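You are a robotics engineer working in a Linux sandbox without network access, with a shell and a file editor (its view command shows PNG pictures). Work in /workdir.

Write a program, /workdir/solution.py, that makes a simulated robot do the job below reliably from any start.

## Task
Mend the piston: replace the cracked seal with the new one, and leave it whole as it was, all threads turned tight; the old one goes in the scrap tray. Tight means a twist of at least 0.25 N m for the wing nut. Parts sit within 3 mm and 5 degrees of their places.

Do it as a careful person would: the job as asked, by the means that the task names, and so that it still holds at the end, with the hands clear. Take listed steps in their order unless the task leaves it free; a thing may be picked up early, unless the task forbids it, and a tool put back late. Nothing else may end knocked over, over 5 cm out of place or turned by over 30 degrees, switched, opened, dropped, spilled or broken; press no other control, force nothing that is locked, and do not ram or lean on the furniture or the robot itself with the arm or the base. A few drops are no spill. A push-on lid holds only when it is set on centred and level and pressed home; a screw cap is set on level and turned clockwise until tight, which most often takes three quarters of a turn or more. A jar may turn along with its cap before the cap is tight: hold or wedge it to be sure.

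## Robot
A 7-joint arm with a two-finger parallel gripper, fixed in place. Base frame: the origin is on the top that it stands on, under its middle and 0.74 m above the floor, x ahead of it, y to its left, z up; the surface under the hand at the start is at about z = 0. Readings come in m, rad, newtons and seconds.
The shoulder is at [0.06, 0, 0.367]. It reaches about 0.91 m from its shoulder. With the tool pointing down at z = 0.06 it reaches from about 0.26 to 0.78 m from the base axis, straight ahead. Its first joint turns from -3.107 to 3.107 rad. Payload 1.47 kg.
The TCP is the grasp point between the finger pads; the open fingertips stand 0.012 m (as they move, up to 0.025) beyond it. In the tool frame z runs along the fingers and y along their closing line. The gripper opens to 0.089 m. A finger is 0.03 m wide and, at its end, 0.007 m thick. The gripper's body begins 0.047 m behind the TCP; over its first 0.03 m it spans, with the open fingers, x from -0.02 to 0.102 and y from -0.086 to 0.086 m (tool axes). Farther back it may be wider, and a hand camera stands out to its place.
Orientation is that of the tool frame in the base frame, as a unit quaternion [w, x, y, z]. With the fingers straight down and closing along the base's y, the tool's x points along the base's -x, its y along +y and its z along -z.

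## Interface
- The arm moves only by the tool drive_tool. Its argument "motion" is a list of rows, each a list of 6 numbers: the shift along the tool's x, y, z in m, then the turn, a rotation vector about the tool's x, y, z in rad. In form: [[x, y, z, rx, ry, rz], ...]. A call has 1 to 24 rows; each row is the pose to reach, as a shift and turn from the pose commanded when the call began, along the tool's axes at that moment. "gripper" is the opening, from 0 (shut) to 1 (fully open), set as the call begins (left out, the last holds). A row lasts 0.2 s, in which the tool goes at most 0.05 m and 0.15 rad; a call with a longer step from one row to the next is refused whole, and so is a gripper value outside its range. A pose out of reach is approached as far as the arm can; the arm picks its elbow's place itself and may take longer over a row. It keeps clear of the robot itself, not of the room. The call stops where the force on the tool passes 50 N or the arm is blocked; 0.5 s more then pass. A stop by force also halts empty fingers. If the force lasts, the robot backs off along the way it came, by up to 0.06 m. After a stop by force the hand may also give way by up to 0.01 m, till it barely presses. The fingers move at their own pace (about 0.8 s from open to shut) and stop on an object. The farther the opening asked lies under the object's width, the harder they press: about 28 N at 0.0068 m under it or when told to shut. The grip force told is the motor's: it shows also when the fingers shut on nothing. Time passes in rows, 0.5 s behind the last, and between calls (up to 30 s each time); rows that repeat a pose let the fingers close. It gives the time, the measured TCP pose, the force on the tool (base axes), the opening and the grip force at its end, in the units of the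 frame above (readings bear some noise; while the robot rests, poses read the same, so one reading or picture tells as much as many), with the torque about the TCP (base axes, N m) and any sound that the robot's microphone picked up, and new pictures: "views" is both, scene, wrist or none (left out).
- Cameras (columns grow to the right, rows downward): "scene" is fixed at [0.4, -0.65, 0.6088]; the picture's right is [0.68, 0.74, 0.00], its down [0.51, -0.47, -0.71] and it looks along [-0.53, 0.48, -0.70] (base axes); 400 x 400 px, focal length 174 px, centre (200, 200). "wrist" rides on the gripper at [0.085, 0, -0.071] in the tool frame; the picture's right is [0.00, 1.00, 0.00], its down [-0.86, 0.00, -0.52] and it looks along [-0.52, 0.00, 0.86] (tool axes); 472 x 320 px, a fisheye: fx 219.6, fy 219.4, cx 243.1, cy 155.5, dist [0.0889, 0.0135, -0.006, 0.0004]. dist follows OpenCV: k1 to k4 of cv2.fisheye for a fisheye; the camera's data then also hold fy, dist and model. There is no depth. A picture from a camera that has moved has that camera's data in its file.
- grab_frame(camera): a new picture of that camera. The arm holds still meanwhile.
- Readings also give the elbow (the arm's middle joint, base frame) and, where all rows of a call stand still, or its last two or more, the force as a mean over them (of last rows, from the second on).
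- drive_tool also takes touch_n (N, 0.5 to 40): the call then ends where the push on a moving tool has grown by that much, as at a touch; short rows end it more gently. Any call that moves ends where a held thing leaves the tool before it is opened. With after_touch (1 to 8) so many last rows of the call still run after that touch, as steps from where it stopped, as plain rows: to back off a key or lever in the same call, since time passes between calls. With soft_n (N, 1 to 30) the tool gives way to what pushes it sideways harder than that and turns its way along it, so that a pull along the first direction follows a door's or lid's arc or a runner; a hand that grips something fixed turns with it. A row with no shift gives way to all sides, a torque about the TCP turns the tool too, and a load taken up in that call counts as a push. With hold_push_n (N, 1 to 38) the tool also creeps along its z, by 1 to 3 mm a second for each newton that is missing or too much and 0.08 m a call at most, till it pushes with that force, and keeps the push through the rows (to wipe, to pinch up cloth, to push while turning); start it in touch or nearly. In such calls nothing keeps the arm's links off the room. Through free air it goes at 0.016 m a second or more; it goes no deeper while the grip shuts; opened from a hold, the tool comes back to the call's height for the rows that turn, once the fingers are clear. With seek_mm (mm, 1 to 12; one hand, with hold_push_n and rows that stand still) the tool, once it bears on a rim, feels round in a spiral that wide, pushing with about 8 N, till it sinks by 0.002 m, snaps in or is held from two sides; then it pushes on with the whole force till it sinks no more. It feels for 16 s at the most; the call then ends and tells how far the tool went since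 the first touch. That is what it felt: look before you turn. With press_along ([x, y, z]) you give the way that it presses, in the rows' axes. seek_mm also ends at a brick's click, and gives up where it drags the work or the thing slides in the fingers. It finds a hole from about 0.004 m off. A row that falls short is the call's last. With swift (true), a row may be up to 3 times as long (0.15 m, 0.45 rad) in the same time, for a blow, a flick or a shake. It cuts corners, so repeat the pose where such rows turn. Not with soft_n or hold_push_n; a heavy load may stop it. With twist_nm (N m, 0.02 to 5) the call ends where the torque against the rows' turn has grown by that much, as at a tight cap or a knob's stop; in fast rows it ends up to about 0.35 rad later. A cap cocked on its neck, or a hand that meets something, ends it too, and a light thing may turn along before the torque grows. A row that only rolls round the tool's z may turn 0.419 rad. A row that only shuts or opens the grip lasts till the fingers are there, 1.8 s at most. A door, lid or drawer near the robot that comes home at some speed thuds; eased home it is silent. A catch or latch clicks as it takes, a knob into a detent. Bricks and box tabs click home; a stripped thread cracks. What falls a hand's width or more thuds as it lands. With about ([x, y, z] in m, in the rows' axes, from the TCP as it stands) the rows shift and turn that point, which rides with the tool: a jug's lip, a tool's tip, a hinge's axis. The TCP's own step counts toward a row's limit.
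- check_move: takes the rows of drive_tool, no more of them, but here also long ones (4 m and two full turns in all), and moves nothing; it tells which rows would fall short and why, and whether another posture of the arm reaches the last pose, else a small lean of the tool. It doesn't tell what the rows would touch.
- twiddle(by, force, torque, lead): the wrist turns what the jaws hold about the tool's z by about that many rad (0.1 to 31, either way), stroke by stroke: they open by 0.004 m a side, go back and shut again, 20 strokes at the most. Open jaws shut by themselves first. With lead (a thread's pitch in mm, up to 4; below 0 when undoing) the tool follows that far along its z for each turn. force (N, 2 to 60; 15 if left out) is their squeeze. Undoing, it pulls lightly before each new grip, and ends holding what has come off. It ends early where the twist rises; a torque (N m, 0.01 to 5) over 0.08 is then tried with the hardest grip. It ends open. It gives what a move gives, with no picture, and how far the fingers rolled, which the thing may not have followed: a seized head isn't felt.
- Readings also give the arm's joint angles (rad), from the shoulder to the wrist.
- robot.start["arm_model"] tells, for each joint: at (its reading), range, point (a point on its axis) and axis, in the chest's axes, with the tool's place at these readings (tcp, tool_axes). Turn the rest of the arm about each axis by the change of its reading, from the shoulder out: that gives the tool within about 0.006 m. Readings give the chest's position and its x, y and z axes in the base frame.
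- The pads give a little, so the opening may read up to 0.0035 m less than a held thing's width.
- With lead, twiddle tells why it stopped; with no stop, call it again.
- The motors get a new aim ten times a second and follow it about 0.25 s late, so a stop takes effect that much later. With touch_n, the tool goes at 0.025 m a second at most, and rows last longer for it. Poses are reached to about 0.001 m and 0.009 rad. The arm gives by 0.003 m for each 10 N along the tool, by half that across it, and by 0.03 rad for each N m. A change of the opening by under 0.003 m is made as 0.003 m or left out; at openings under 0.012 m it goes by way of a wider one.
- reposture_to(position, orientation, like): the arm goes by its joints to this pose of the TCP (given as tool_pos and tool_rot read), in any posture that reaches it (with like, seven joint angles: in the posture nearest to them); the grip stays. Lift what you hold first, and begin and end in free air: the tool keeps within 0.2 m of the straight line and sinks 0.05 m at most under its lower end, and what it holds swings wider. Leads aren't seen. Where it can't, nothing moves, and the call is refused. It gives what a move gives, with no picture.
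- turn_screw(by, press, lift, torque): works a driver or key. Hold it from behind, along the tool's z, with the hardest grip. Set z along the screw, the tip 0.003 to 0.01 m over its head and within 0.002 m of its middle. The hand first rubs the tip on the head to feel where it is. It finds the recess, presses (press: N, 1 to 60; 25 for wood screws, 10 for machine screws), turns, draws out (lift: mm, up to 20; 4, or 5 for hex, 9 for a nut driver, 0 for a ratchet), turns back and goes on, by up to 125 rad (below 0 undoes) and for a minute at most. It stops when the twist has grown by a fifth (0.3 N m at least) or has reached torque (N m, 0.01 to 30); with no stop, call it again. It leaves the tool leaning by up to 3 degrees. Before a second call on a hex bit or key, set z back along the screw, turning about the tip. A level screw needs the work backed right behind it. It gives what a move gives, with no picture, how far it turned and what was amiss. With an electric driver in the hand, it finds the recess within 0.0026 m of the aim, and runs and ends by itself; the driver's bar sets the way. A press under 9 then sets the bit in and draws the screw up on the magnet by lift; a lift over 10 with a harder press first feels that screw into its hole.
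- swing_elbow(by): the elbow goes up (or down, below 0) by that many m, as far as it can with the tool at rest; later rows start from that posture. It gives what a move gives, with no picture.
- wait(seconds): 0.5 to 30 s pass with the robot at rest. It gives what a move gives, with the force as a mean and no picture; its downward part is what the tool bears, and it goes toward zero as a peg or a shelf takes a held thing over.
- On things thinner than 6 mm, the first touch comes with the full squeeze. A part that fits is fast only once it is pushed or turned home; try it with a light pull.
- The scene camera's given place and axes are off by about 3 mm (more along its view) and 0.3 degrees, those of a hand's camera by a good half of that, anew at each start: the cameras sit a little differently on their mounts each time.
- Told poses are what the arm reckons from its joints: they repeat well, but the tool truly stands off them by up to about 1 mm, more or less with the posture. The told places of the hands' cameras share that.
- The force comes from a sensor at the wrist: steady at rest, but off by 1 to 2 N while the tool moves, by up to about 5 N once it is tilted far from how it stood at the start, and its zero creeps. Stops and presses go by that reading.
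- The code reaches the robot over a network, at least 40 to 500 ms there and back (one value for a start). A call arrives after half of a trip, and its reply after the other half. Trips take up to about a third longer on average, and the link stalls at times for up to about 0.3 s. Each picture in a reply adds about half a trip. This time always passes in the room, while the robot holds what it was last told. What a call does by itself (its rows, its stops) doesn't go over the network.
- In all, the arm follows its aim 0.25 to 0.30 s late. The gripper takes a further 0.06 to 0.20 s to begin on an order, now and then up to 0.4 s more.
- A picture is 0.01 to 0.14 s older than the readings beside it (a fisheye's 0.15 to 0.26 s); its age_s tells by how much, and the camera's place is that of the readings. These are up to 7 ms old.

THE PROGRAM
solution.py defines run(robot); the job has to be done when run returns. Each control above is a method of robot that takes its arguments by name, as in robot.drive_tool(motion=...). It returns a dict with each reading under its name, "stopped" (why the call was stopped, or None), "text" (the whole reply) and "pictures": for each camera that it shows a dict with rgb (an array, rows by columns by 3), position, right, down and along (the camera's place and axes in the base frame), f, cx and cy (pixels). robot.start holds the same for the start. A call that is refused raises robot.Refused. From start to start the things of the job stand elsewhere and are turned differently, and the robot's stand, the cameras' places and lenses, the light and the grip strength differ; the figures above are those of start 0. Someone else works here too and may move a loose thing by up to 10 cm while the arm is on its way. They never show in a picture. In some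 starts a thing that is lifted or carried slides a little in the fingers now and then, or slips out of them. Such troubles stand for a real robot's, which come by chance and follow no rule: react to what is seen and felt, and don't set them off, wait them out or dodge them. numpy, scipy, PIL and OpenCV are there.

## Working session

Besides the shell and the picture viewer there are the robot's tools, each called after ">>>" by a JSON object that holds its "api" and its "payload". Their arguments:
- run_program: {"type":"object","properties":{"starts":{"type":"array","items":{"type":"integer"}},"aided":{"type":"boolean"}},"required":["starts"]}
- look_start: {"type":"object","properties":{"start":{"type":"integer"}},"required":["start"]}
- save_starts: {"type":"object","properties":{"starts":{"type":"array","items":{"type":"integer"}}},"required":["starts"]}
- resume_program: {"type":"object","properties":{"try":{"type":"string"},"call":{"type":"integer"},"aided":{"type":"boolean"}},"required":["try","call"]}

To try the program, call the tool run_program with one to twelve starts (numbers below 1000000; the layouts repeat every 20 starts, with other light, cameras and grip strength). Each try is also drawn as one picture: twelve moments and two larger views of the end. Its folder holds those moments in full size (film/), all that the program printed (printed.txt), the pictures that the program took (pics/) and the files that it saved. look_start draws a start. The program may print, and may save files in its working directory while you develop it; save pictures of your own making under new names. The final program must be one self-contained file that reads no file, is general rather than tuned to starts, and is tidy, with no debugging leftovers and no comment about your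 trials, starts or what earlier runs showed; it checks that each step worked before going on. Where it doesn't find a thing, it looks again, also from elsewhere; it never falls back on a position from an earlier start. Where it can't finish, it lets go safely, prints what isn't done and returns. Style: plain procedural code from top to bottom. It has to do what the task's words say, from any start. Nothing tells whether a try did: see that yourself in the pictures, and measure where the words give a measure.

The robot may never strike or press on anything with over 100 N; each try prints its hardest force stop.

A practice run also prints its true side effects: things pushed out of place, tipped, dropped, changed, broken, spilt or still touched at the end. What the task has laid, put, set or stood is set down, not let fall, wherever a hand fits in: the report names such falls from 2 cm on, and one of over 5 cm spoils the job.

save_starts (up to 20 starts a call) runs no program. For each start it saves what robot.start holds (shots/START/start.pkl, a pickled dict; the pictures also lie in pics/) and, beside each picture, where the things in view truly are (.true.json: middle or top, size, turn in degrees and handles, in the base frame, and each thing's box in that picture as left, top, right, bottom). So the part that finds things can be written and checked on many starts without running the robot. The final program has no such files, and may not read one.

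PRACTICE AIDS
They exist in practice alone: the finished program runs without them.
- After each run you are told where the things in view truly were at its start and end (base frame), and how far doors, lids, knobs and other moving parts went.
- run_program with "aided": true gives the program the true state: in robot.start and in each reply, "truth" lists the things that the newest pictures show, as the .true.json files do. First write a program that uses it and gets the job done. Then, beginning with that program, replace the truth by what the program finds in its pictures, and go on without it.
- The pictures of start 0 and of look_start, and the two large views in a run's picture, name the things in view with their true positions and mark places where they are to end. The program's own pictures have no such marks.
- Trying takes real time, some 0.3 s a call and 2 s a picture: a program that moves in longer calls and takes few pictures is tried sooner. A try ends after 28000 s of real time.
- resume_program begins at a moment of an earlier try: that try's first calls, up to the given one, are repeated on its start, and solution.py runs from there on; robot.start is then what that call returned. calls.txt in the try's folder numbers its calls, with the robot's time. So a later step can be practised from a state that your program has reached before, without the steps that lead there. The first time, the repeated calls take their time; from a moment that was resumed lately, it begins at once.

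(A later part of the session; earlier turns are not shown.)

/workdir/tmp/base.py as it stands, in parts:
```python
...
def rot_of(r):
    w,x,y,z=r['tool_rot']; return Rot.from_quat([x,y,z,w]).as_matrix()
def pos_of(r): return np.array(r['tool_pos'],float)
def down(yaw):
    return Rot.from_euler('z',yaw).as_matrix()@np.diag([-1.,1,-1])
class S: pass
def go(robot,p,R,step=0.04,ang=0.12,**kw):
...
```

View /workdir/tmp/a.png

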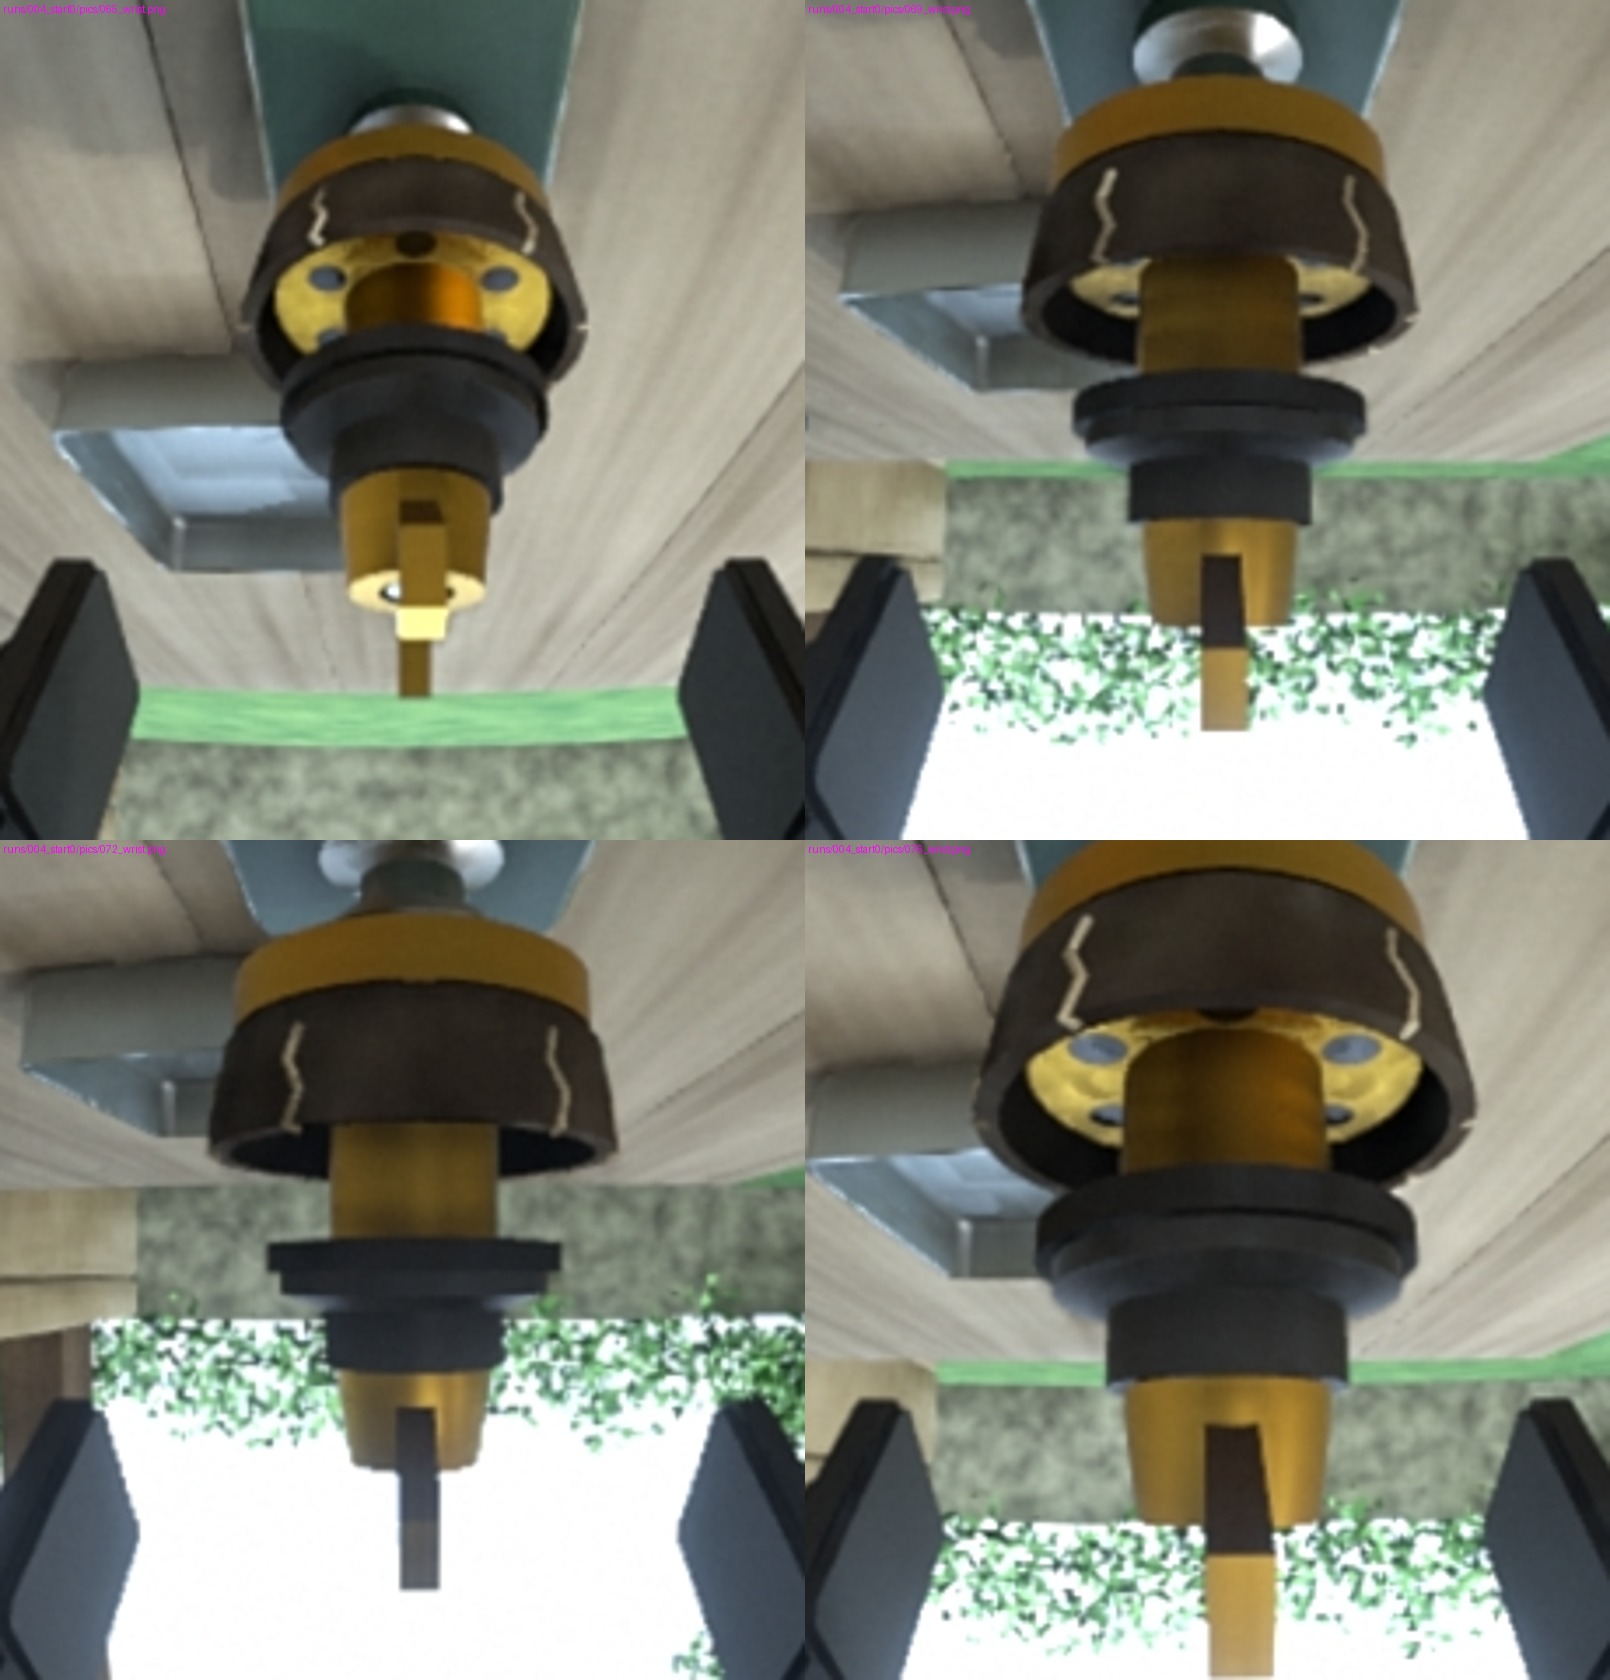

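```bash
cd /workdir; cat >> tmp/base.py <<'E'
def show(tag=''):
    r=S.r; R=rot_of(r)
    yaw=np.degrees(np.arctan2(-R[1,0],-R[0,0]))
    print(tag,'t',r['time_s'],np.round(pos_of(r)*1000,1),'yaw%.1f'%yaw,'F',r['ft_force'],'M',r['moment'],'op',r['opening'],r['gripper_force'],(r['stopped'] or '')[:70],r.get('sound',''))
def tr(*names):
    for t in S.r.get('truth',[]):
        if t['name'] in names: print('      ',t['name'],t.get('centre'),t['yaw'],t.get('tilt'))
def grip(robot,g,**kw):
    S.r=robot.drive_tool(motion=[[0]*6]*3,gripper=g,**kw)
def servo(robot,p,R):
    for i in range(4):
        go(robot,p,R)
        if np.linalg.norm(pos_of(S.r)-p)<0.0003: break
E
cat tmp/base.py > solution.py; cat >> solution.py <<'E'
def run(robot):
    S.r=robot.start
    P=np.array([0.1414,-0.3536,0])
    y0=np.radians(135)
    go(robot,P+[0,0,0.25],down(y0))
    grip(robot,0.65)
    for i in range(4):
        go(robot,P+[0,0,0.17],down(y0)); show('servo')
    print(S.r.keys())
    go(robot,P+[0,0,0.140],down(y0),step=0.005,touch_n=5,views='wrist'); show('down')
    for k in range(12):
        grip(robot,0,views='wrist'); show('grip'); 
        n=16
        for j in range(2):
            S.r=robot.drive_tool(motion=[[0,0,-0.0005*(i+1)/8,0,0,-np.pi/2*(i+1)/8] for i in range(8)],views='wrist'); show('turn'); tr('wing nut')
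        p=pos_of(S.r)
        S.r=robot.drive_tool(motion=[[0,0,-0.001*(i+1),0,0,0] for i in range(8)],touch_n=5); show('pull')
        if not S.r['stopped']: break
        go(robot,p,rot_of(S.r)); show('back')
        grip(robot,0.65)
        S.r=robot.drive_tool(motion=[[0,0,0,0,0,np.pi*(i+1)/8] for i in range(8)]); show('ret')
        go(robot,[P[0],P[1],p[2]],down(y0))
    print(S.r['text'])
    go(robot,P+[0,0,0.19],rot_of(S.r),views='both'); show('up'); tr('wing nut')
E
```

```text
(no output)
```

>>> {"api": "run_program", "payload": {"starts": [0], "aided": true}}

```text
start 0: the program ran to its end; ended at 223 s after 104 calls; force stops 0; side effects: none; picture: runs/005_start0/film.png
truly, at the start (base frame, m): piston body middle [0.141, -0.354, 0.059], turned 135.0 degrees; seal middle [0.028, -0.36, 0.009], turned -116.0 degrees; spreader middle [0.141, -0.354, 0.082], turned 135.0 degrees; valve weight middle [0.141, -0.354, 0.104], turned 135.0 degrees; wing nut middle [0.141, -0.354, 0.125], turned 135.0 degrees; cracked seal middle [0.141, -0.354, 0.074], turned 135.0 degrees; scrap tray top [0.222, -0.53, 0.004], turned 138.0 degrees; leaflet middle [-0.103, -0.534, 0.133], turned 124.0 degrees
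truly, at the end (base frame, m): piston body middle [0.141, -0.354, 0.059], turned 135.0 degrees; seal middle [0.028, -0.36, 0.009], turned -116.0 degrees; spreader middle [0.141, -0.354, 0.082], turned 135.0 degrees; valve weight middle [0.141, -0.354, 0.104], turned 135.0 degrees; wing nut middle [0.141, -0.354, 0.134], turned 112.0 degrees; cracked seal middle [0.141, -0.354, 0.074], turned 135.0 degrees; scrap tray top [0.222, -0.53, 0.004], turned 138.0 degrees; scrap tray middle [0.222, -0.53, 0.016], turned 138.0 degrees; leaflet middle [-0.103, -0.534, 0.133], turned 124.0 degrees; frog middle [0.255, -0.071, 0.038], turned 147.0 degrees
pull t 178.3 [ 141.2 -353.2  151.8] yaw-44.7 F [0.0, -0.1, 0.4] M [0.02, -0.03, 0.0] op 0.0204 27.4 stopped in row 3: the force on the tool changed by as much as was aske 
back t 179.4 [ 141.2 -353.2  151.8] yaw-44.7 F [0.0, -0.2, 0.2] M [0.04, -0.01, 0.0] op 0.0204 27.9  
ret t 184.2 [ 141.  -354.   151.5] yaw135.0 F [0.0, -0.3, 0.6] M [0.05, -0.02, 0.0] op 0.058 0.0  
grip t 187.5 [ 141.5 -353.6  151.4] yaw135.4 F [-1.4, -2.0, 0.3] M [0.02, 0.01, 0.02] op 0.0204 28.0  
turn t 191.1 [ 141.4 -353.2  151.8] yaw-134.7 F [-0.4, -0.4, 0.3] M [0.04, -0.01, 0.02] op 0.0204 27.6  
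       wing nut [0.141, -0.354, 0.133] -159.0 0
turn t 194.3 [ 141.2 -353.   152.8] yaw-44.7 F [-0.6, -0.2, 0.9] M [0.02, 0.05, -0.01] op 0.02 27.9  
       wing nut [0.141, -0.354, 0.133] -69.0 0
pull t 196.3 [ 141.1 -353.1  152.9] yaw-44.7 F [-0.3, -0.4, 0.2] M [-0.01, -0.01, 0.0] op 0.02 28.0 stopped in row 3: the force on the tool changed by as much as was aske 
back t 197.4 [ 141.1 -353.1  152.9] yaw-44.7 F [-0.5, -0.1, 0.3] M [0.02, -0.02, 0.0] op 0.02 28.4  
ret t 202.0 [ 140.8 -353.2  152.4] yaw135.1 F [-0.4, -0.4, 0.1] M [0.06, -0.06, 0.01] op 0.058 0.1  
grip t 205.5 [ 141.9 -354.1  153.1] yaw135.0 F [-2.1, -1.9, 0.4] M [0.0, -0.01, 0.0] op 0.02 27.6  
turn t 208.5 [ 141.7 -353.   153.6] yaw-134.5 F [-1.4, 1.7, 1.2] M [0.16, 0.07, -0.04] op 0.02 28.3  
       wing nut [0.141, -0.354, 0.133] 22.0 0
turn t 211.3 [ 141.2 -352.9  154. ] yaw-44.7 F [-4.1, 4.1, 3.5] M [0.11, 0.03, -0.04] op 0.02 28.0  
       wing nut [0.141, -0.354, 0.134] 112.0 0
pull t 213.1 [ 141.2 -352.9  154.2] yaw-44.8 F [-3.4, 3.3, 1.1] M [0.12, 0.05, 0.0] op 0.02 27.6 stopped in row 4: the force on the tool changed by as much as was aske 
back t 214.3 [ 141.2 -352.9  154.2] yaw-44.9 F [-3.3, 3.4, 1.3] M [0.11, 0.06, 0.0] op 0.02 28.1  
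ret t 219.5 [ 142.6 -353.1  153.9] yaw135.1 F [0.1, -0.6, 0.3] M [0.09, 0.01, 0.01] op 0.058 0.0  
time_s: 220.7
tool_pos: [0.1416, -0.3543, 0.154]
tool_rot: [-0.001, 0.924, -0.382, 0.002]
ft_force: [-0.1, -0.4, 0.2]
moment: [0.06, -0.01, 0.0]
opening: 0.058
gripper_force: 0.1
joint angles: [-2.96, 0.147, 1.576, 2.623, -0.281, 0.536, -0.358]
elbow: [0.028, -0.0589, 0.657]
joints allow a turn about the tool's z of: [4.363, -3.316]
chest position: [0.0001, -0.0001, 0.3671]
chest axes: [[1.0, 0.0, 0.0], [0.0, 1.0, 0.0], [0.0, 0.0, 1.0]]
up t 222.3 [ 141.2 -353.   190.2] yaw135.2 F [0.0, -0.3, 0.2] M [0.02, 0.0, 0.01] op 0.058 0.1  
       wing nut [0.141, -0.354, 0.134] 112.0 0
```

```bash
cd /workdir; head -62 runs/005_start0/printed.txt | sed 's/stopped in row.*/STOP/' | cut -c1-220;  ls runs/005_start0/pics | grep wrist.png | tr '\n' ' '
```

```text
servo t 8.6 [ 141.8 -353.2  169. ] yaw135.3 F [0.3, 0.1, 0.4] M [-0.02, 0.03, 0.0] op 0.058 0.0  
servo t 9.8 [ 140.9 -354.   170.4] yaw134.8 F [0.1, 0.1, 0.0] M [-0.01, 0.01, 0.01] op 0.058 0.0  
servo t 10.9 [ 141.7 -353.   170.4] yaw134.8 F [-0.1, 0.0, 0.1] M [-0.01, -0.03, 0.0] op 0.058 0.0  
servo t 12.1 [ 140.9 -353.9  170.2] yaw135.3 F [0.1, 0.0, 0.2] M [-0.01, 0.02, 0.0] op 0.058 0.0  
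dict_keys(['stopped', 'text', 'time_s', 'tool_pos', 'tool_rot', 'ft_force', 'moment', 'opening', 'gripper_force', 'joint angles', 'elbow', "joints allow a turn about the tool's z of", 'chest position', 'chest axes', 'tru
down t 14.5 [ 141.  -353.7  139.3] yaw134.8 F [0.0, 0.0, 0.2] M [0.0, 0.0, 0.0] op 0.058 0.1  
grip t 16.7 [ 141.1 -353.4  139.4] yaw134.8 F [0.2, 0.2, 0.8] M [0.01, -0.01, 0.0] op 0.0216 28.3  
turn t 19.6 [ 141.5 -353.3  141.2] yaw-135.2 F [0.1, 1.2, 3.1] M [-0.02, 0.01, -0.03] op 0.0212 27.9  
       wing nut [0.141, -0.354, 0.125] -162.0 0
turn t 23.2 [ 141.2 -353.1  141.7] yaw-45.0 F [0.1, 1.2, 4.0] M [-0.03, 0.11, -0.03] op 0.0212 28.0  
       wing nut [0.141, -0.354, 0.126] -71.0 0
pull t 25.3 [ 141.3 -353.2  142.1] yaw-45.2 F [-0.1, -0.4, 0.4] M [0.0, -0.03, -0.01] op 0.0212 27.9 STOP
back t 26.4 [ 141.3 -353.2  142.1] yaw-45.2 F [-0.2, -0.1, 0.4] M [-0.02, 0.04, 0.01] op 0.0212 27.7  
ret t 31.3 [ 141.6 -353.1  141.6] yaw134.7 F [0.4, 0.5, 0.2] M [-0.07, 0.04, 0.01] op 0.058 0.0  
grip t 34.7 [ 141.6 -353.9  141.2] yaw135.2 F [2.6, -0.5, 0.3] M [0.01, -0.05, 0.0] op 0.0212 27.7  
turn t 37.4 [ 141.5 -353.2  141.8] yaw-134.8 F [2.9, 0.9, 0.1] M [0.03, -0.06, -0.02] op 0.0212 28.0  
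       wing nut [0.141, -0.354, 0.126] 19.0 0
turn t 40.2 [ 141.1 -353.1  141.9] yaw-44.8 F [1.3, 2.1, -0.3] M [-0.01, -0.05, -0.04] op 0.0212 28.0  
       wing nut [0.141, -0.354, 0.126] 109.0 0
pull t 42.2 [ 141.1 -353.1  142.4] yaw-44.8 F [-0.9, 3.0, 0.3] M [0.09, 0.05, -0.03] op 0.0212 28.2 STOP
back t 43.4 [ 141.2 -353.2  142.4] yaw-44.8 F [-3.2, 5.7, 3.4] M [0.08, 0.06, -0.03] op 0.0212 28.3  
ret t 48.9 [ 141.1 -354.1  141.6] yaw134.9 F [0.1, 0.0, 0.2] M [0.0, 0.0, 0.01] op 0.058 0.1  
grip t 52.4 [ 141.6 -353.3  142.4] yaw135.2 F [-0.1, 1.4, 0.9] M [0.04, -0.03, 0.0] op 0.0212 28.5  
turn t 55.2 [ 141.5 -353.5  142.9] yaw-134.4 F [-0.4, 0.3, 0.8] M [0.07, 0.04, 0.02] op 0.0212 28.5  
       wing nut [0.141, -0.354, 0.127] -160.0 0
turn t 58.0 [ 141.7 -353.4  143.4] yaw-44.7 F [0.4, 0.3, 0.5] M [-0.01, 0.01, 0.02] op 0.0212 27.3  
       wing nut [0.141, -0.354, 0.127] -71.0 0
pull t 59.9 [ 141.7 -353.3  143.4] yaw-44.9 F [-0.1, 0.1, 0.3] M [-0.01, -0.02, -0.01] op 0.0212 27.8 STOP
back t 61.0 [ 141.7 -353.3  143.5] yaw-44.9 F [-0.2, 0.1, 0.6] M [0.0, -0.02, 0.0] op 0.0212 27.8  
ret t 65.8 [ 142.  -353.3  143.4] yaw135.0 F [-0.1, -0.1, 0.5] M [0.0, -0.01, 0.0] op 0.058 0.1  
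grip t 69.2 [ 141.2 -353.3  143.4] yaw135.3 F [1.6, 2.0, 1.0] M [0.04, -0.03, 0.03] op 0.0212 27.9  
turn t 72.0 [ 141.3 -353.2  143.9] yaw-134.2 F [1.4, 3.6, 3.2] M [0.04, -0.06, -0.04] op 0.0212 27.5  
       wing nut [0.141, -0.354, 0.127] 20.0 0
turn t 74.7 [ 141.3 -353.3  144.7] yaw-44.8 F [0.8, 0.4, 0.3] M [-0.01, 0.05, -0.04] op 0.0208 28.1  
       wing nut [0.141, -0.354, 0.128] 109.0 0
pull t 76.6 [ 141.2 -353.3  145.1] yaw-44.7 F [-0.3, 1.2, 2.0] M [0.01, -0.04, -0.02] op 0.0208 27.4 STOP
back t 77.8 [ 141.2 -353.3  145.1] yaw-44.7 F [-0.5, 0.6, 1.8] M [0.03, -0.01, -0.02] op 0.0208 27.9  
ret t 82.3 [ 141.5 -353.6  144.3] yaw135.1 F [0.0, 0.0, 0.1] M [0.0, -0.01, 0.0] op 0.0576 0.0  
grip t 85.7 [ 141.7 -353.8  144.9] yaw135.4 F [1.3, 2.0, 2.8] M [0.05, -0.02, 0.01] op 0.0208 28.1  
turn t 88.6 [ 141.7 -353.4  145.4] yaw-135.0 F [1.1, 3.4, 3.2] M [0.04, -0.04, -0.03] op 0.0208 27.7  
       wing nut [0.141, -0.354, 0.128] -161.0 0
turn t 91.4 [ 141.4 -353.   146.1] yaw-44.7 F [2.1, 1.9, 1.1] M [0.03, 0.04, -0.04] op 0.0208 28.2  
       wing nut [0.141, -0.354, 0.129] -70.0 0
pull t 93.4 [ 141.3 -353.   146.2] yaw-44.8 F [0.5, 0.6, 0.3] M [0.06, -0.02, 0.03] op 0.0208 27.4 STOP
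back t 94.6 [ 141.3 -353.   146.2] yaw-44.8 F [0.1, 0.2, 0.3] M [0.04, -0.02, 0.02] op 0.0208 27.8  
ret t 99.4 [ 141.5 -354.3  145.8] yaw135.2 F [-0.2, -0.1, 0.4] M [0.02, -0.02, 0.0] op 0.0576 0.1  
grip t 102.8 [ 141.  -353.1  145.8] yaw135.3 F [0.5, 0.7, 0.5] M [0.04, -0.03, 0.02] op 0.0208 27.8  
turn t 105.6 [ 140.9 -353.9  146.4] yaw-134.8 F [0.1, -0.3, 0.4] M [0.02, -0.01, -0.01] op 0.0208 27.7  
       wing nut [0.141, -0.354, 0.129] 20.0 0
turn t 108.5 [ 141.7 -353.5  147. ] yaw-44.8 F [1.9, -2.1, -0.2] M [-0.04, 0.0, -0.02] op 0.0208 28.1  
       wing nut [0.141, -0.354, 0.129] 110.0 0
pull t 110.3 [ 141.6 -353.4  147.3] yaw-44.7 F [-0.3, 0.0, 1.1] M [0.01, -0.03, 0.01] op 0.0204 28.0 STOP
back t 111.5 [ 141.6 -353.5  147.3] yaw-44.7 F [-0.4, 0.1, 1.2] M [0.04, 0.0, 0.02] op 0.0204 28.3  
ret t 116.2 [ 141.3 -353.6  147.2] yaw135.0 F [0.2, -0.1, 0.2] M [0.01, 0.01, 0.0] op 0.0576 0.0  
grip t 119.6 [ 141.  -353.3  146.8] yaw135.1 F [0.1, 0.1, 0.2] M [0.06, -0.03, -0.01] op 0.0208 28.4  
turn t 122.3 [ 141.  -353.8  147.3] yaw-135.0 F [0.5, 0.4, 0.9] M [0.01, -0.01, -0.04] op 0.0208 28.2  
       wing nut [0.141, -0.354, 0.13] -160.0 0
turn t 125.2 [ 141.5 -353.6  147.9] yaw-44.8 F [2.3, -2.2, -0.5] M [-0.02, -0.05, -0.01] op 0.0208 27.7  
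       wing nut [0.141, -0.354, 0.13] -70.0 0
pull t 127.1 [ 141.4 -353.6  148. ] yaw-44.7 F [0.1, -0.5, 0.2] M [0.05, -0.06, 0.02] op 0.0208 27.7 STOP
back t 128.2 [ 141.4 -353.6  148. ] yaw-44.9 F [-0.1, -0.2, 0.6] M [0.05, -0.01, 0.0] op 0.0208 28.0  
ret t 132.9 [ 141.4 -353.5  148.1] yaw134.9 F [-0.3, -0.2, 0.5] M [0.01, -0.04, 0.0] op 0.0576 0.0  
000_wrist.png 009_wrist.png 010_wrist.png 011_wrist.png 013_wrist.png 021_wrist.png 022_wrist.png 024_wrist.png 032_wrist.png 033_wrist.png 035_wrist.png 043_wrist.png 044_wrist.png 045_wrist.png 053_wrist.png 055_wrist.png 056_wrist.png 064_wrist.png 066_wrist.png 067_wrist.png 075_wrist.png 076_wrist.png 078_wrist.png 085_wrist.png 086_wrist.png 088_wrist.png 095_wrist.png 096_wrist.png 098_wrist.png 105_wrist.png 106_wrist.png 107_wrist.png 114_wrist.png 116_wrist.png 117_wrist.png 124_wrist.png 125_wrist.png 127_wrist.png 134_wrist.png 
```

```bash
cd /workdir; cat > tmp/base.py <<'E'
import numpy as np, cv2, pickle
from scipy.spatial.transform import Rotation as Rot
LOG=open('log.txt','w',buffering=1)
def log(*a): print(*a,file=LOG)
def rot_of(r):
    w,x,y,z=r['tool_rot']; return Rot.from_quat([x,y,z,w]).as_matrix()
def pos_of(r): return np.array(r['tool_pos'],float)
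def down(yaw):
    return Rot.from_euler('z',yaw).as_matrix()@np.diag([-1.,1,-1])
class S: pass
def init(robot):
    S.robot=robot; S.r=robot.start; S.p=pos_of(S.r); S.R=rot_of(S.r); S.shots=[]
def yaw_of(R): return np.arctan2(-R[1,0],-R[0,0])
def go(p,R=None,step=0.04,ang=0.12,turn=None,**kw):
    p=np.array(p,float); R=S.R if R is None else R
    p0,R0=S.p,S.R
    w=Rot.from_matrix(R0.T@R).as_rotvec() if turn is None else np.array([0,0,-turn])
    n=max(1,int(np.ceil(max(np.linalg.norm(p-p0)/step,np.linalg.norm(w)/ang))))
    way=[(p0+(p-p0)*(i+1)/n,R0@Rot.from_rotvec(w*(i+1)/n).as_matrix()) for i in range(n)]
    for k in range(0,n,24):
        part=way[k:k+24]
        rows=[[float(v) for v in np.r_[S.R.T@(q-S.p),w*(i+1)/n]] for i,(q,_) in enumerate(part)]
        S.r=S.robot.drive_tool(motion=rows,**kw)
        if S.r['stopped']:
            d=p-p0
            if turn is not None: 
                S.R=down(yaw_of(rot_of(S.r))); S.p=np.r_[p[:2],pos_of(S.r)[2]]
            elif np.linalg.norm(d)>1e-6: S.p=p0+d*((pos_of(S.r)-p0)@d)/(d@d)
            return False
        S.p,S.R=part[-1]
    return True
def show(tag=''):
    r=S.r; R=rot_of(r)
    extra=[l for l in r['text'].split('\n') if ':' not in l or l.split(':')[0] not in ('time_s','tool_pos','tool_rot','ft_force','moment','opening','gripper_force','joint angles','elbow',"joints allow a turn about the tool's z of",'chest position','chest axes')]
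    log(tag,'t',r['time_s'],np.round(pos_of(r)*1000,1),'err',np.round((pos_of(r)-S.p)*1000,1),'yaw%.1f'%np.degrees(yaw_of(R)),'F',r['ft_force'],'M',r['moment'],'op',r['opening'],r['gripper_force'],' '.join(extra).replace('the force on the tool changed by as much as was asked; the commanded pose now lies on the row\'s line, as far along as the tool got','TOUCH'))
def shot(tag,*names):
    S.robot.wait(seconds=0.5)
    r=S.robot.grab_frame(camera='wrist')
    S.shots.append((tag,dict(r),dict(S.r)))
    for t in r.get('truth',[]):
        if t['name'] in names: log('      ',t['name'],t.get('centre'),t['yaw'],t.get('tilt'))
    return r
def save(): pickle.dump(S.shots,open('shots.pkl','wb'))
def grip(g,**kw):
    S.r=S.robot.drive_tool(motion=[[0]*6],gripper=g,**kw)
def up(dz,**kw): return go(S.p+[0,0,dz],**kw)
E
cat tmp/base.py > solution.py; cat >> solution.py <<'E'
P=np.array([0.1414,-0.3536,0])
Y=np.radians(135)
def at(p,z): return np.array([p[0],p[1],z])
def lay(spot,z,name,op):
    go(at(spot,S.p[2])); go(at(spot,z+0.015)); shot('over '+name,name)
    go(at(spot,z-0.01),step=0.002,touch_n=2); show('laid'); grip(op); up(0.04); shot('laid '+name,name); grip(1); go(at(spot,0.19))
def run(robot):
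    init(robot)
    go(at(P,0.25),down(Y)); go(at(P,0.17)); shot('start','wing nut')
    for i in range(4):
        go(S.p); show('still')
    for i in range(8):
        go(S.p+[0.0002,0,0]); show('tiny')
    grip(0.65)
    go(at(P,0.140),step=0.01); z=0.140
    for k in range(22):
        grip(0); 
        z+=0.00075
        go(at(P,z),turn=np.pi,ang=0.3); show('turn%d'%k)
        if k>10:
            shot('nut%d'%k,'wing nut')
            free=up(0.008,step=0.001,touch_n=4); show('pull')
            if free: break
        grip(0.65)
        go(at(P,z),turn=-np.pi,ang=0.4)
    go(at(P,0.19)); shot('nut held','wing nut'); go(S.p,turn=-np.pi,ang=0.3)
    spots=[[0.27,-0.29],[0.33,-0.35],[0.21,-0.23]]
    lay(spots[0],0.028,'wing nut',0.45)
    grip(0.6); go(at(P,0.19)); shot('top weight'); go(at(P,0.129)); grip(0); show('weight'); shot('weight gripped','valve weight')
    up(0.04,step=0.003,touch_n=25); show('lift'); go(at(P,0.19)); lay(spots[1],0.034,'valve weight',0.45)
    grip(0.5); go(at(P,0.19)); shot('top spreader'); go(at(P,0.106)); grip(0); show('spreader'); shot('spreader gripped','spreader')
    up(0.06,step=0.003,touch_n=25); show('lift'); go(at(P,0.19)); lay(spots[2],0.037,'spreader',0.45)
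    go(at(P,0.19)); shot('top seal'); go(at(P,0.091)); grip(0); show('old'); shot('old gripped','cracked seal')
    up(0.066,step=0.003,touch_n=25); show('lift'); go(at(P,0.19)); shot('old held','cracked seal','piston body')
    lay([0.222,-0.53],0.029,'cracked seal',0.8)
    go(at(P,0.19)); shot('top rod')
    save()
E
```

```text
(no output)
```

>>> {"api": "run_program", "payload": {"starts": [0], "aided": true}}

```text
start 0: the program ran to its end; ended at 291 s after 156 calls; force stops 0; side effects: none; picture: runs/006_start0/film.png
truly, at the start (base frame, m): piston body middle [0.141, -0.354, 0.059], turned 135.0 degrees; seal middle [0.028, -0.36, 0.009], turned -116.0 degrees; spreader middle [0.141, -0.354, 0.082], turned 135.0 degrees; valve weight middle [0.141, -0.354, 0.104], turned 135.0 degrees; wing nut middle [0.141, -0.354, 0.125], turned 135.0 degrees; cracked seal middle [0.141, -0.354, 0.074], turned 135.0 degrees; scrap tray top [0.222, -0.53, 0.004], turned 138.0 degrees; leaflet middle [-0.103, -0.534, 0.133], turned 124.0 degrees
truly, at the end (base frame, m): piston body middle [0.141, -0.354, 0.059], turned 135.0 degrees; seal middle [0.028, -0.36, 0.009], turned -116.0 degrees; spreader middle [0.208, -0.23, 0.013], turned 135.0 degrees; valve weight middle [0.33, -0.351, 0.009], turned 135.0 degrees; wing nut middle [0.27, -0.291, 0.013], turned 110.0 degrees; cracked seal middle [0.222, -0.53, 0.013], turned 135.0 degrees; scrap tray top [0.222, -0.53, 0.004], turned 138.0 degrees; scrap tray middle [0.222, -0.53, 0.016], turned 138.0 degrees; leaflet middle [-0.103, -0.534, 0.133], turned 124.0 degrees; frog middle [0.255, -0.071, 0.038], turned 147.0 degrees
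```

```bash
cd /workdir; ls runs/006_start0/; cut -c1-190 runs/006_start0/log.txt; python3 - <<'E'
import pickle,numpy as np
from PIL import Image, ImageDraw
sh=pickle.load(open('runs/006_start0/shots.pkl','rb'))
sel=[s for s in sh if not (s[0].startswith('nut1') and s[0]!='nut15')]
print([s[0] for s in sel]); print(sh[0][1].keys())
c=5;w,h=400,400
M=Image.new('RGB',(w*c,h*((len(sel)+c-1)//c)))
for k,(t,r,_) in enumerate(sel):
    im=Image.fromarray(r['pictures']['wrist']['rgb']).crop((143,60,343,260)).resize((w,h),Image.BICUBIC); ImageDraw.Draw(im).text((3,3),t,fill=(255,0,255)); M.paste(im,((k%c)*w,(k//c)*h))
M.save('tmp/a.png')
E
```

```text
calls.txt
film
film.png
log.txt
pics
printed.txt
shots.pkl
solution.py
       wing nut [0.141, -0.354, 0.125] 135.0 0
still t 9.5 [ 141.9 -353.5  170. ] err [0.5 0.1 0. ] yaw134.8 F [0.1, -0.2, 0.1] M [0.02, 0.01, 0.0] op 0.0888 0.0 mean force: [0.02, -0.1, 0.14]
still t 10.8 [ 141.9 -353.5  170. ] err [0.5 0.1 0. ] yaw134.8 F [-0.1, 0.0, 0.1] M [0.0, -0.01, 0.0] op 0.0888 0.0 mean force: [0.04, -0.06, 0.16]
still t 11.9 [ 141.9 -353.5  170. ] err [0.5 0.1 0. ] yaw134.8 F [0.0, 0.1, 0.1] M [-0.03, -0.01, 0.0] op 0.0888 0.1 mean force: [0.05, -0.08, 0.15]
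still t 13.1 [ 141.9 -353.5  170. ] err [0.5 0.1 0. ] yaw134.8 F [0.1, -0.1, 0.1] M [0.01, 0.02, 0.0] op 0.0888 0.0 mean force: [0.01, -0.08, 0.15]
tiny t 14.3 [ 141.9 -353.5  170. ] err [0.3 0.1 0. ] yaw134.8 F [0.1, -0.2, 0.1] M [0.02, 0.02, 0.01] op 0.0888 0.0 
tiny t 15.5 [ 141.9 -353.5  170. ] err [0.1 0.1 0. ] yaw134.8 F [0.1, -0.1, 0.1] M [0.0, 0.02, 0.0] op 0.0888 0.1 
tiny t 16.8 [ 141.9 -353.5  170. ] err [-0.1  0.1  0. ] yaw134.8 F [0.1, -0.2, 0.2] M [0.02, 0.02, 0.0] op 0.0888 0.0 
tiny t 18.0 [ 141.9 -353.5  170. ] err [-0.3  0.1  0. ] yaw134.8 F [0.0, -0.1, 0.0] M [0.01, 0.01, 0.01] op 0.0888 0.1 
tiny t 19.2 [ 142.8 -354.2  170.1] err [ 0.4 -0.6  0.1] yaw134.8 F [-0.1, 0.1, 0.2] M [-0.01, -0.01, 0.0] op 0.0888 0.1 
tiny t 20.4 [ 142.7 -354.1  170.1] err [ 0.1 -0.5  0.1] yaw134.8 F [0.0, -0.1, 0.1] M [0.02, 0.01, 0.0] op 0.0888 0.1 
tiny t 21.6 [ 142.7 -354.1  170.1] err [-0.1 -0.5  0.1] yaw134.8 F [0.1, -0.2, 0.2] M [0.03, 0.01, 0.01] op 0.0888 0.2 
tiny t 22.8 [ 142.7 -354.1  170.1] err [-0.3 -0.5  0.1] yaw134.8 F [-0.1, 0.0, 0.2] M [0.0, -0.01, 0.0] op 0.0888 0.1 
turn0 t 32.0 [ 140.9 -352.6  142.3] err [-0.5  1.   1.5] yaw-45.1 F [-0.8, 4.9, 6.5] M [0.01, 0.13, -0.04] op 0.0208 28.4 
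turn1 t 41.8 [ 141.2 -353.4  141.8] err [-0.2  0.2  0.3] yaw-44.7 F [2.4, 2.5, 0.8] M [0.05, -0.05, -0.04] op 0.0212 27.8 
turn2 t 50.9 [ 141.4 -353.3  142.8] err [0.  0.3 0.5] yaw-44.6 F [2.4, 2.5, 0.9] M [0.06, 0.0, -0.04] op 0.0212 28.6 
turn3 t 60.2 [ 141.1 -353.2  143.5] err [-0.3  0.4  0.5] yaw-44.9 F [0.4, 4.0, 2.0] M [0.08, 0.01, -0.04] op 0.0212 28.5 
turn4 t 70.1 [ 141.2 -353.2  144.2] err [-0.2  0.4  0.4] yaw-44.5 F [1.7, 2.8, 0.8] M [0.05, 0.01, -0.04] op 0.0212 28.0 
turn5 t 79.2 [ 141.3 -353.5  145.1] err [-0.1  0.1  0.6] yaw-45.0 F [2.2, 2.5, 1.5] M [0.02, 0.02, -0.03] op 0.0212 28.3 
turn6 t 88.5 [ 141.2 -353.2  145.9] err [-0.2  0.4  0.6] yaw-44.9 F [0.1, 3.0, 2.3] M [0.0, 0.1, -0.05] op 0.0212 28.0 
turn7 t 98.0 [ 141.2 -353.   146.4] err [-0.2  0.6  0.4] yaw-44.6 F [0.6, 3.5, 2.2] M [0.02, 0.09, -0.05] op 0.0212 27.7 
turn8 t 107.7 [ 141.1 -353.2  147.4] err [-0.3  0.4  0.6] yaw-44.6 F [0.6, 3.6, 2.2] M [0.06, 0.07, -0.03] op 0.0212 28.4 
turn9 t 117.5 [ 141.2 -353.2  148. ] err [-0.2  0.4  0.5] yaw-44.8 F [0.5, 4.1, 1.7] M [0.05, 0.03, -0.04] op 0.0212 27.6 
turn10 t 127.3 [ 141.2 -352.9  149.3] err [-0.2  0.7  1. ] yaw-44.8 F [0.3, 3.8, 2.6] M [0.1, 0.01, -0.04] op 0.0212 28.4 
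turn11 t 137.1 [ 141.2 -352.9  149.7] err [-0.2  0.7  0.7] yaw-44.9 F [0.5, 4.1, 3.3] M [0.08, 0.07, -0.04] op 0.0212 28.0 
       wing nut [0.141, -0.354, 0.134] 110.0 0
pull t 140.8 [ 141.1 -353.   149.8] err [-0.3  0.6  0. ] yaw-45.0 F [0.6, 1.2, 0.4] M [0.1, -0.01, 0.01] op 0.0212 27.9 stopped in row 4: TOUCH
turn12 t 150.6 [ 141.1 -353.7  150. ] err [-0.3 -0.1  0.2] yaw-44.9 F [0.0, 1.0, 0.4] M [0.09, -0.02, 0.0] op 0.0212 27.7 
       wing nut [0.141, -0.354, 0.134] -70.0 0
pull t 155.4 [ 141.4 -354.2  158. ] err [ 0.  -0.6  0.2] yaw-45.0 F [0.0, -0.2, -0.3] M [0.03, 0.0, 0.0] op 0.0212 28.4 
       wing nut [0.141, -0.354, 0.174] -70.0 0
       wing nut [0.269, -0.29, 0.027] 110.0 1
laid t 170.3 [ 270.  -290.7   28. ] err [ 0.  -0.7 -0. ] yaw134.9 F [-0.2, -0.3, 0.7] M [0.04, 0.0, 0.01] op 0.0212 28.2 stopped in row 10: TOUCH
       wing nut [0.27, -0.291, 0.013] 110.0 0
weight t 187.2 [ 141.7 -354.   129.2] err [ 0.3 -0.4  0.2] yaw135.0 F [0.3, 0.1, 0.9] M [0.03, -0.04, 0.01] op 0.026 27.4 mean force: [0.03, -0.15, 0.57]
       valve weight [0.141, -0.354, 0.104] 135.0 0
lift t 193.1 [ 141.7 -354.   168.6] err [ 0.3 -0.4 -0.4] yaw135.0 F [-0.1, -0.4, -0.5] M [0.08, -0.01, 0.01] op 0.026 28.2 
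       valve weight [0.33, -0.35, 0.024] 135.0 0
laid t 204.8 [ 330.6 -351.1   33.8] err [ 0.6 -1.1  0. ] yaw135.0 F [-0.2, 0.0, 0.3] M [0.04, -0.04, 0.0] op 0.026 28.3 stopped in row 10: TOUCH
       valve weight [0.33, -0.351, 0.009] 135.0 0
spreader t 223.2 [ 142.2 -355.   107.4] err [ 0.8 -1.4  1.4] yaw135.2 F [-0.1, 0.4, 6.8] M [0.05, -0.06, 0.0] op 0.024 27.9 mean force: [-0.49, 0.94, 6.91]
       spreader [0.141, -0.354, 0.082] 135.0 0
lift t 230.2 [ 140.8 -354.4  165.3] err [-0.6 -0.8 -0.7] yaw135.1 F [-0.1, -0.3, -1.1] M [0.05, -0.01, 0.0] op 0.024 27.2 
       spreader [0.209, -0.23, 0.026] 135.0 0
laid t 240.0 [ 209.5 -231.    38.2] err [-0.5 -1.   0. ] yaw135.1 F [0.5, -0.3, 0.5] M [0.02, 0.01, 0.0] op 0.024 27.6 stopped in row 9: TOUCH
       spreader [0.208, -0.23, 0.013] 135.0 0
old t 256.8 [ 141.2 -353.5   91.4] err [-0.2  0.1  0.4] yaw135.1 F [0.0, -0.1, 0.3] M [0.0, 0.0, 0.02] op 0.0576 27.7 mean force: [-0.04, -0.09, 0.39]
       cracked seal [0.141, -0.354, 0.075] 135.0 0
lift t 264.3 [ 141.5 -354.6  157.5] err [ 0.1 -1.   0.5] yaw135.1 F [0.0, -0.3, 0.1] M [0.05, 0.01, 0.0] op 0.0576 28.1 
       piston body [0.141, -0.354, 0.059] 135.0 0
       cracked seal [0.142, -0.353, 0.174] 135.0 0
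       cracked seal [0.221, -0.531, 0.028] 135.0 0
laid t 277.3 [ 221.5 -530.3   29.5] err [-0.5 -0.3  0. ] yaw135.1 F [0.1, -0.4, 0.8] M [0.04, -0.01, 0.01] op 0.0576 27.8 stopped in row 11: TOUCH
       cracked seal [0.222, -0.53, 0.013] 135.0 0
['start', 'nut held', 'over wing nut', 'laid wing nut', 'top weight', 'weight gripped', 'over valve weight', 'laid valve weight', 'top spreader', 'spreader gripped', 'over spreader', 'laid spreader', 'top seal', 'old gripped', 'old held', 'over cracked seal', 'laid cracked seal', 'top rod']
dict_keys(['stopped', 'text', 'taken', 'truth', 'pictures'])
```

View /workdir/tmp/a.png

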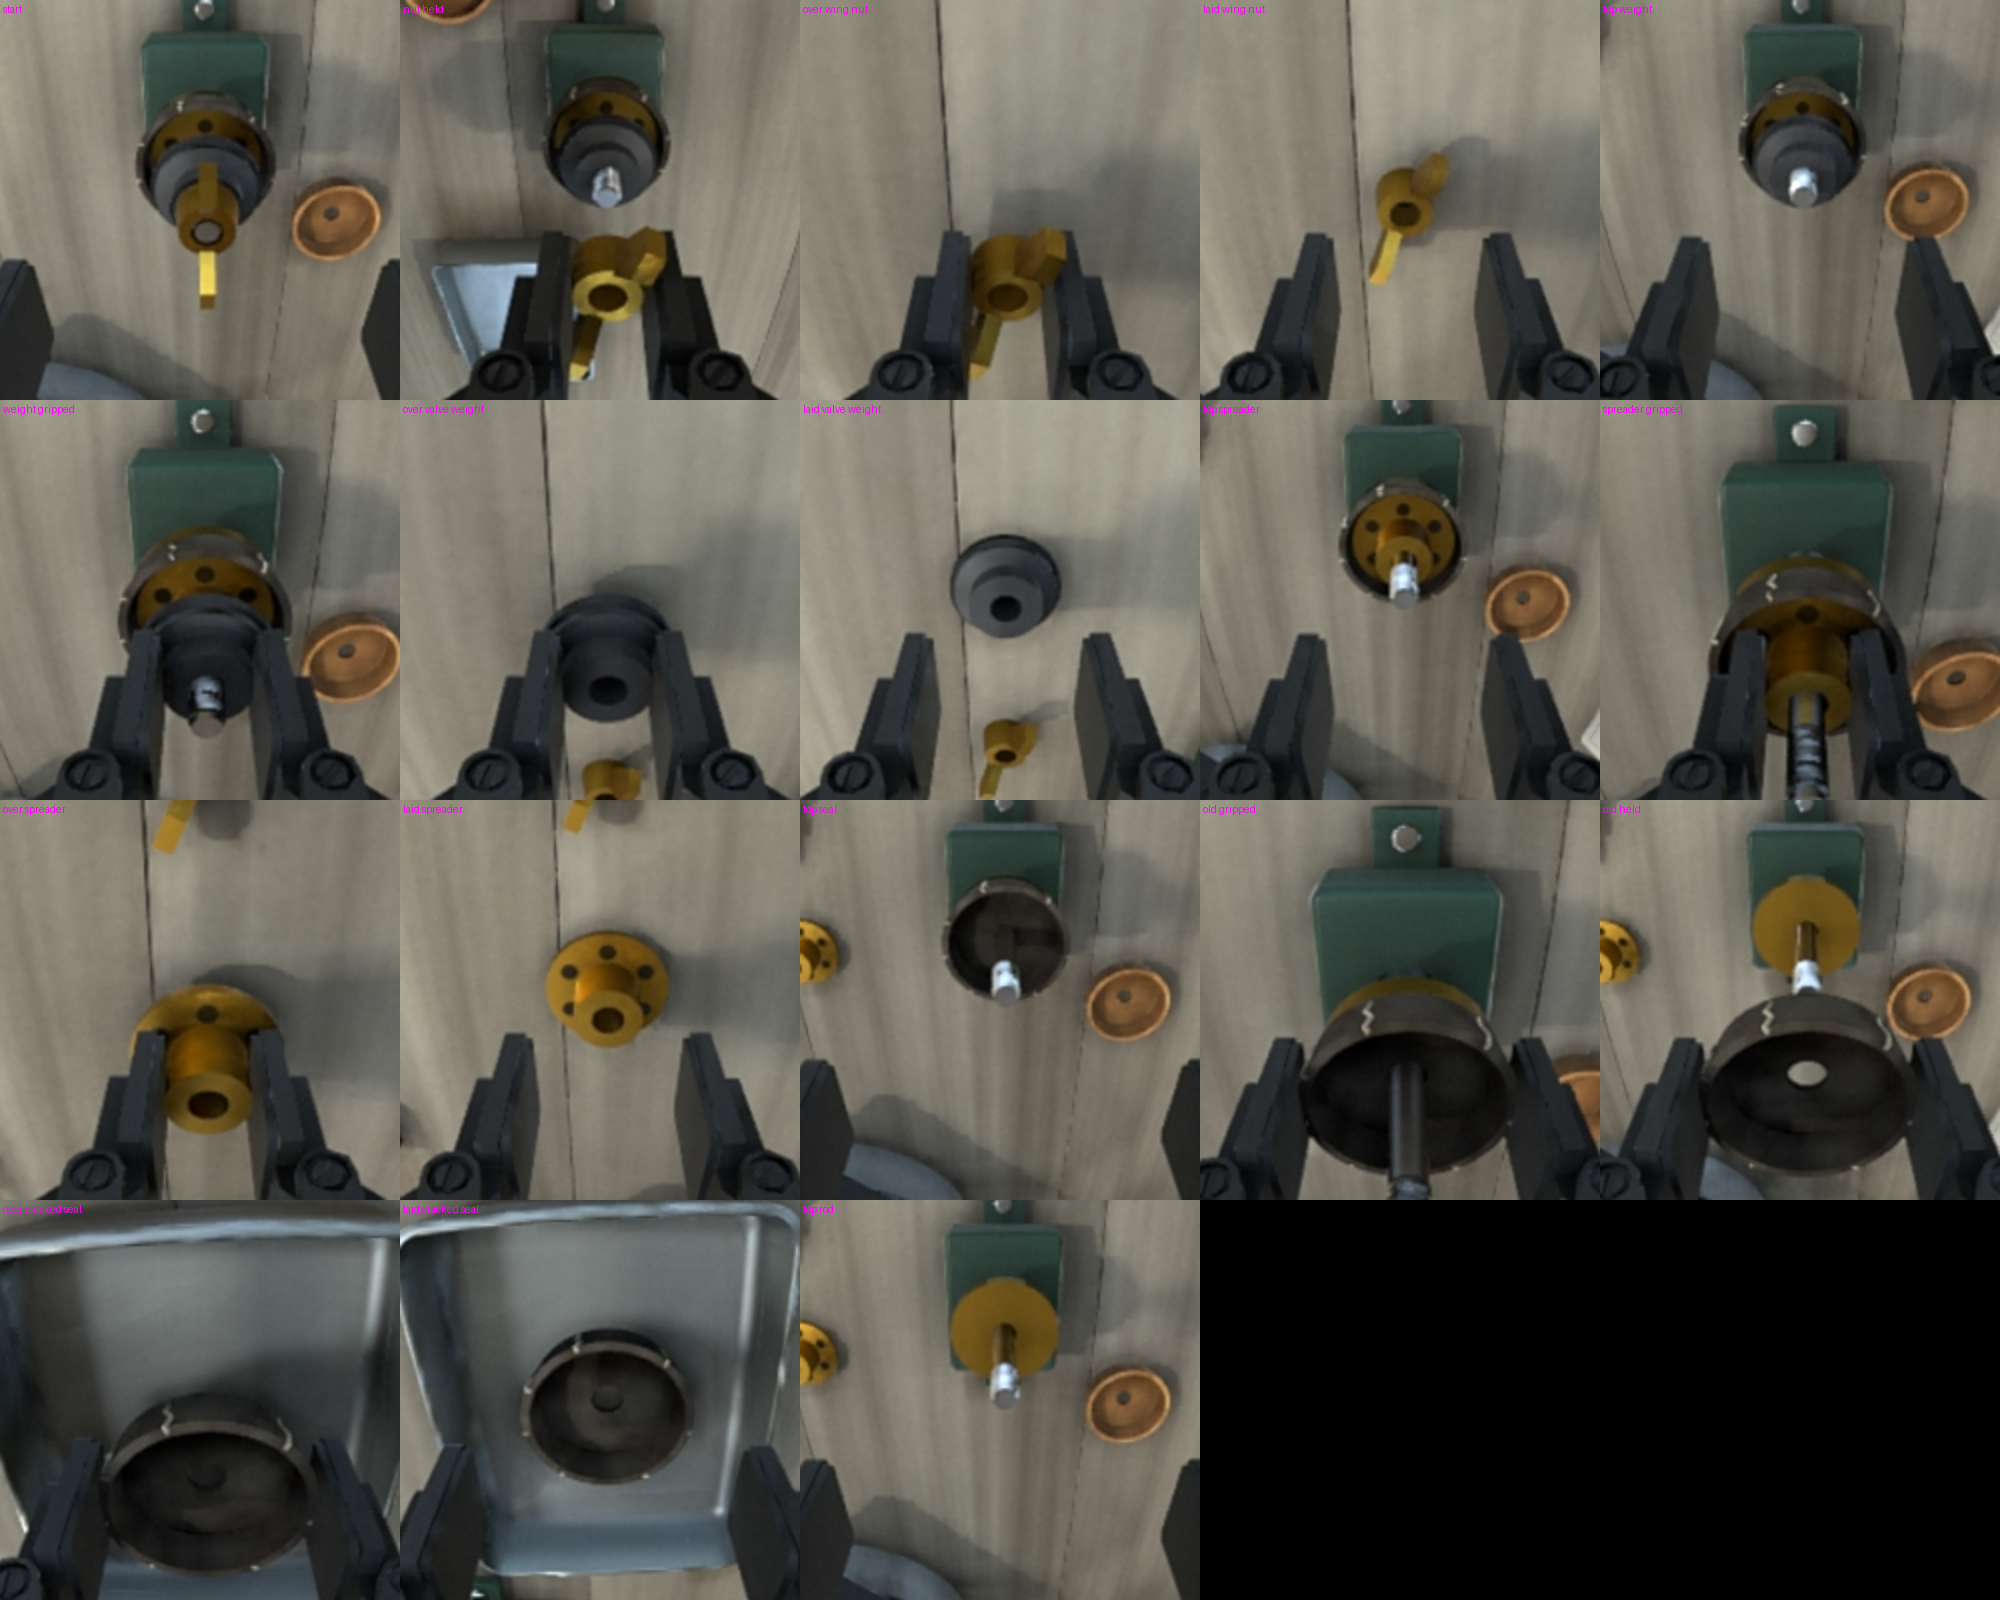

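```bash
cd /workdir; tail -3 runs/006_start0/calls.txt; cat tmp/base.py > solution.py; cat >> solution.py <<'E'
P=np.array([0.1414,-0.3536,0])
Y=np.radians(135)
def at(p,z): return np.array([p[0],p[1],z])
def probe(zb,name):
    # zb: tcp height above part's foot
    for off in ((0,0),(1,0),(-1,0),(0,1),(0,-1),(2,0),(-2,0),(0,2),(0,-2),(3,0)):
        q=P+np.r_[off,0]/1000
        go(at(q,0.130+zb)); show(' pre')
        ok=go(at(q,0.114+zb),step=0.002,touch_n=3); show('%s %s'%(name,off))
        up(0.130+zb-S.p[2],step=0.005)
    shot('probed',name)
    q=P+[0.003,0.001,0]
    go(at(q,0.130+zb)); go(at(q,0.114+zb),step=0.002,touch_n=3); show('touch')
    S.r=S.robot.drive_tool(motion=[[0]*6]*2,hold_push_n=6,seek_mm=6); S.p=pos_of(S.r); show('seek'); shot('sought',name)
def run(robot):
    init(robot); S.p=at(P,0.19); S.R=down(Y)
    sp=[0.028,-0.36]
    go(at(sp,0.19),down(np.radians(-160))); go(at(sp,0.08),gripper=0.85); shot('seal','seal')
    go(at(sp,0.024),step=0.01); grip(0); show('seal'); shot('seal gripped','seal'); go(at(sp,0.19)); go(at(P,0.19),down(Y)); shot('seal held','seal')
    probe(0.024,'seal')
    go(at(P,0.06+0.024),step=0.003,touch_n=5); show('seat'); grip(0.85); go(at(P,0.19)); shot('seated','seal')
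    for sp,zb,seat,name in (([0.208,-0.23],0.041,0.069,'spreader'),([0.33,-0.351],0.034,0.095,'valve weight')):
        go(at(sp,0.19),gripper=0.45); go(at(sp,zb)); grip(0); show(name); go(at(sp,0.19)); go(at(P,0.19)); shot('held',name)
        probe(zb,name)
        go(at(P,seat-0.006+zb),step=0.003,touch_n=5); show('seat'); grip(0.45); go(at(P,0.19)); shot('seated',name)
    save()
E
```

```text
154 288.6 s drive_tool
155 290.0 s wait
156 290.4 s grab_frame
```

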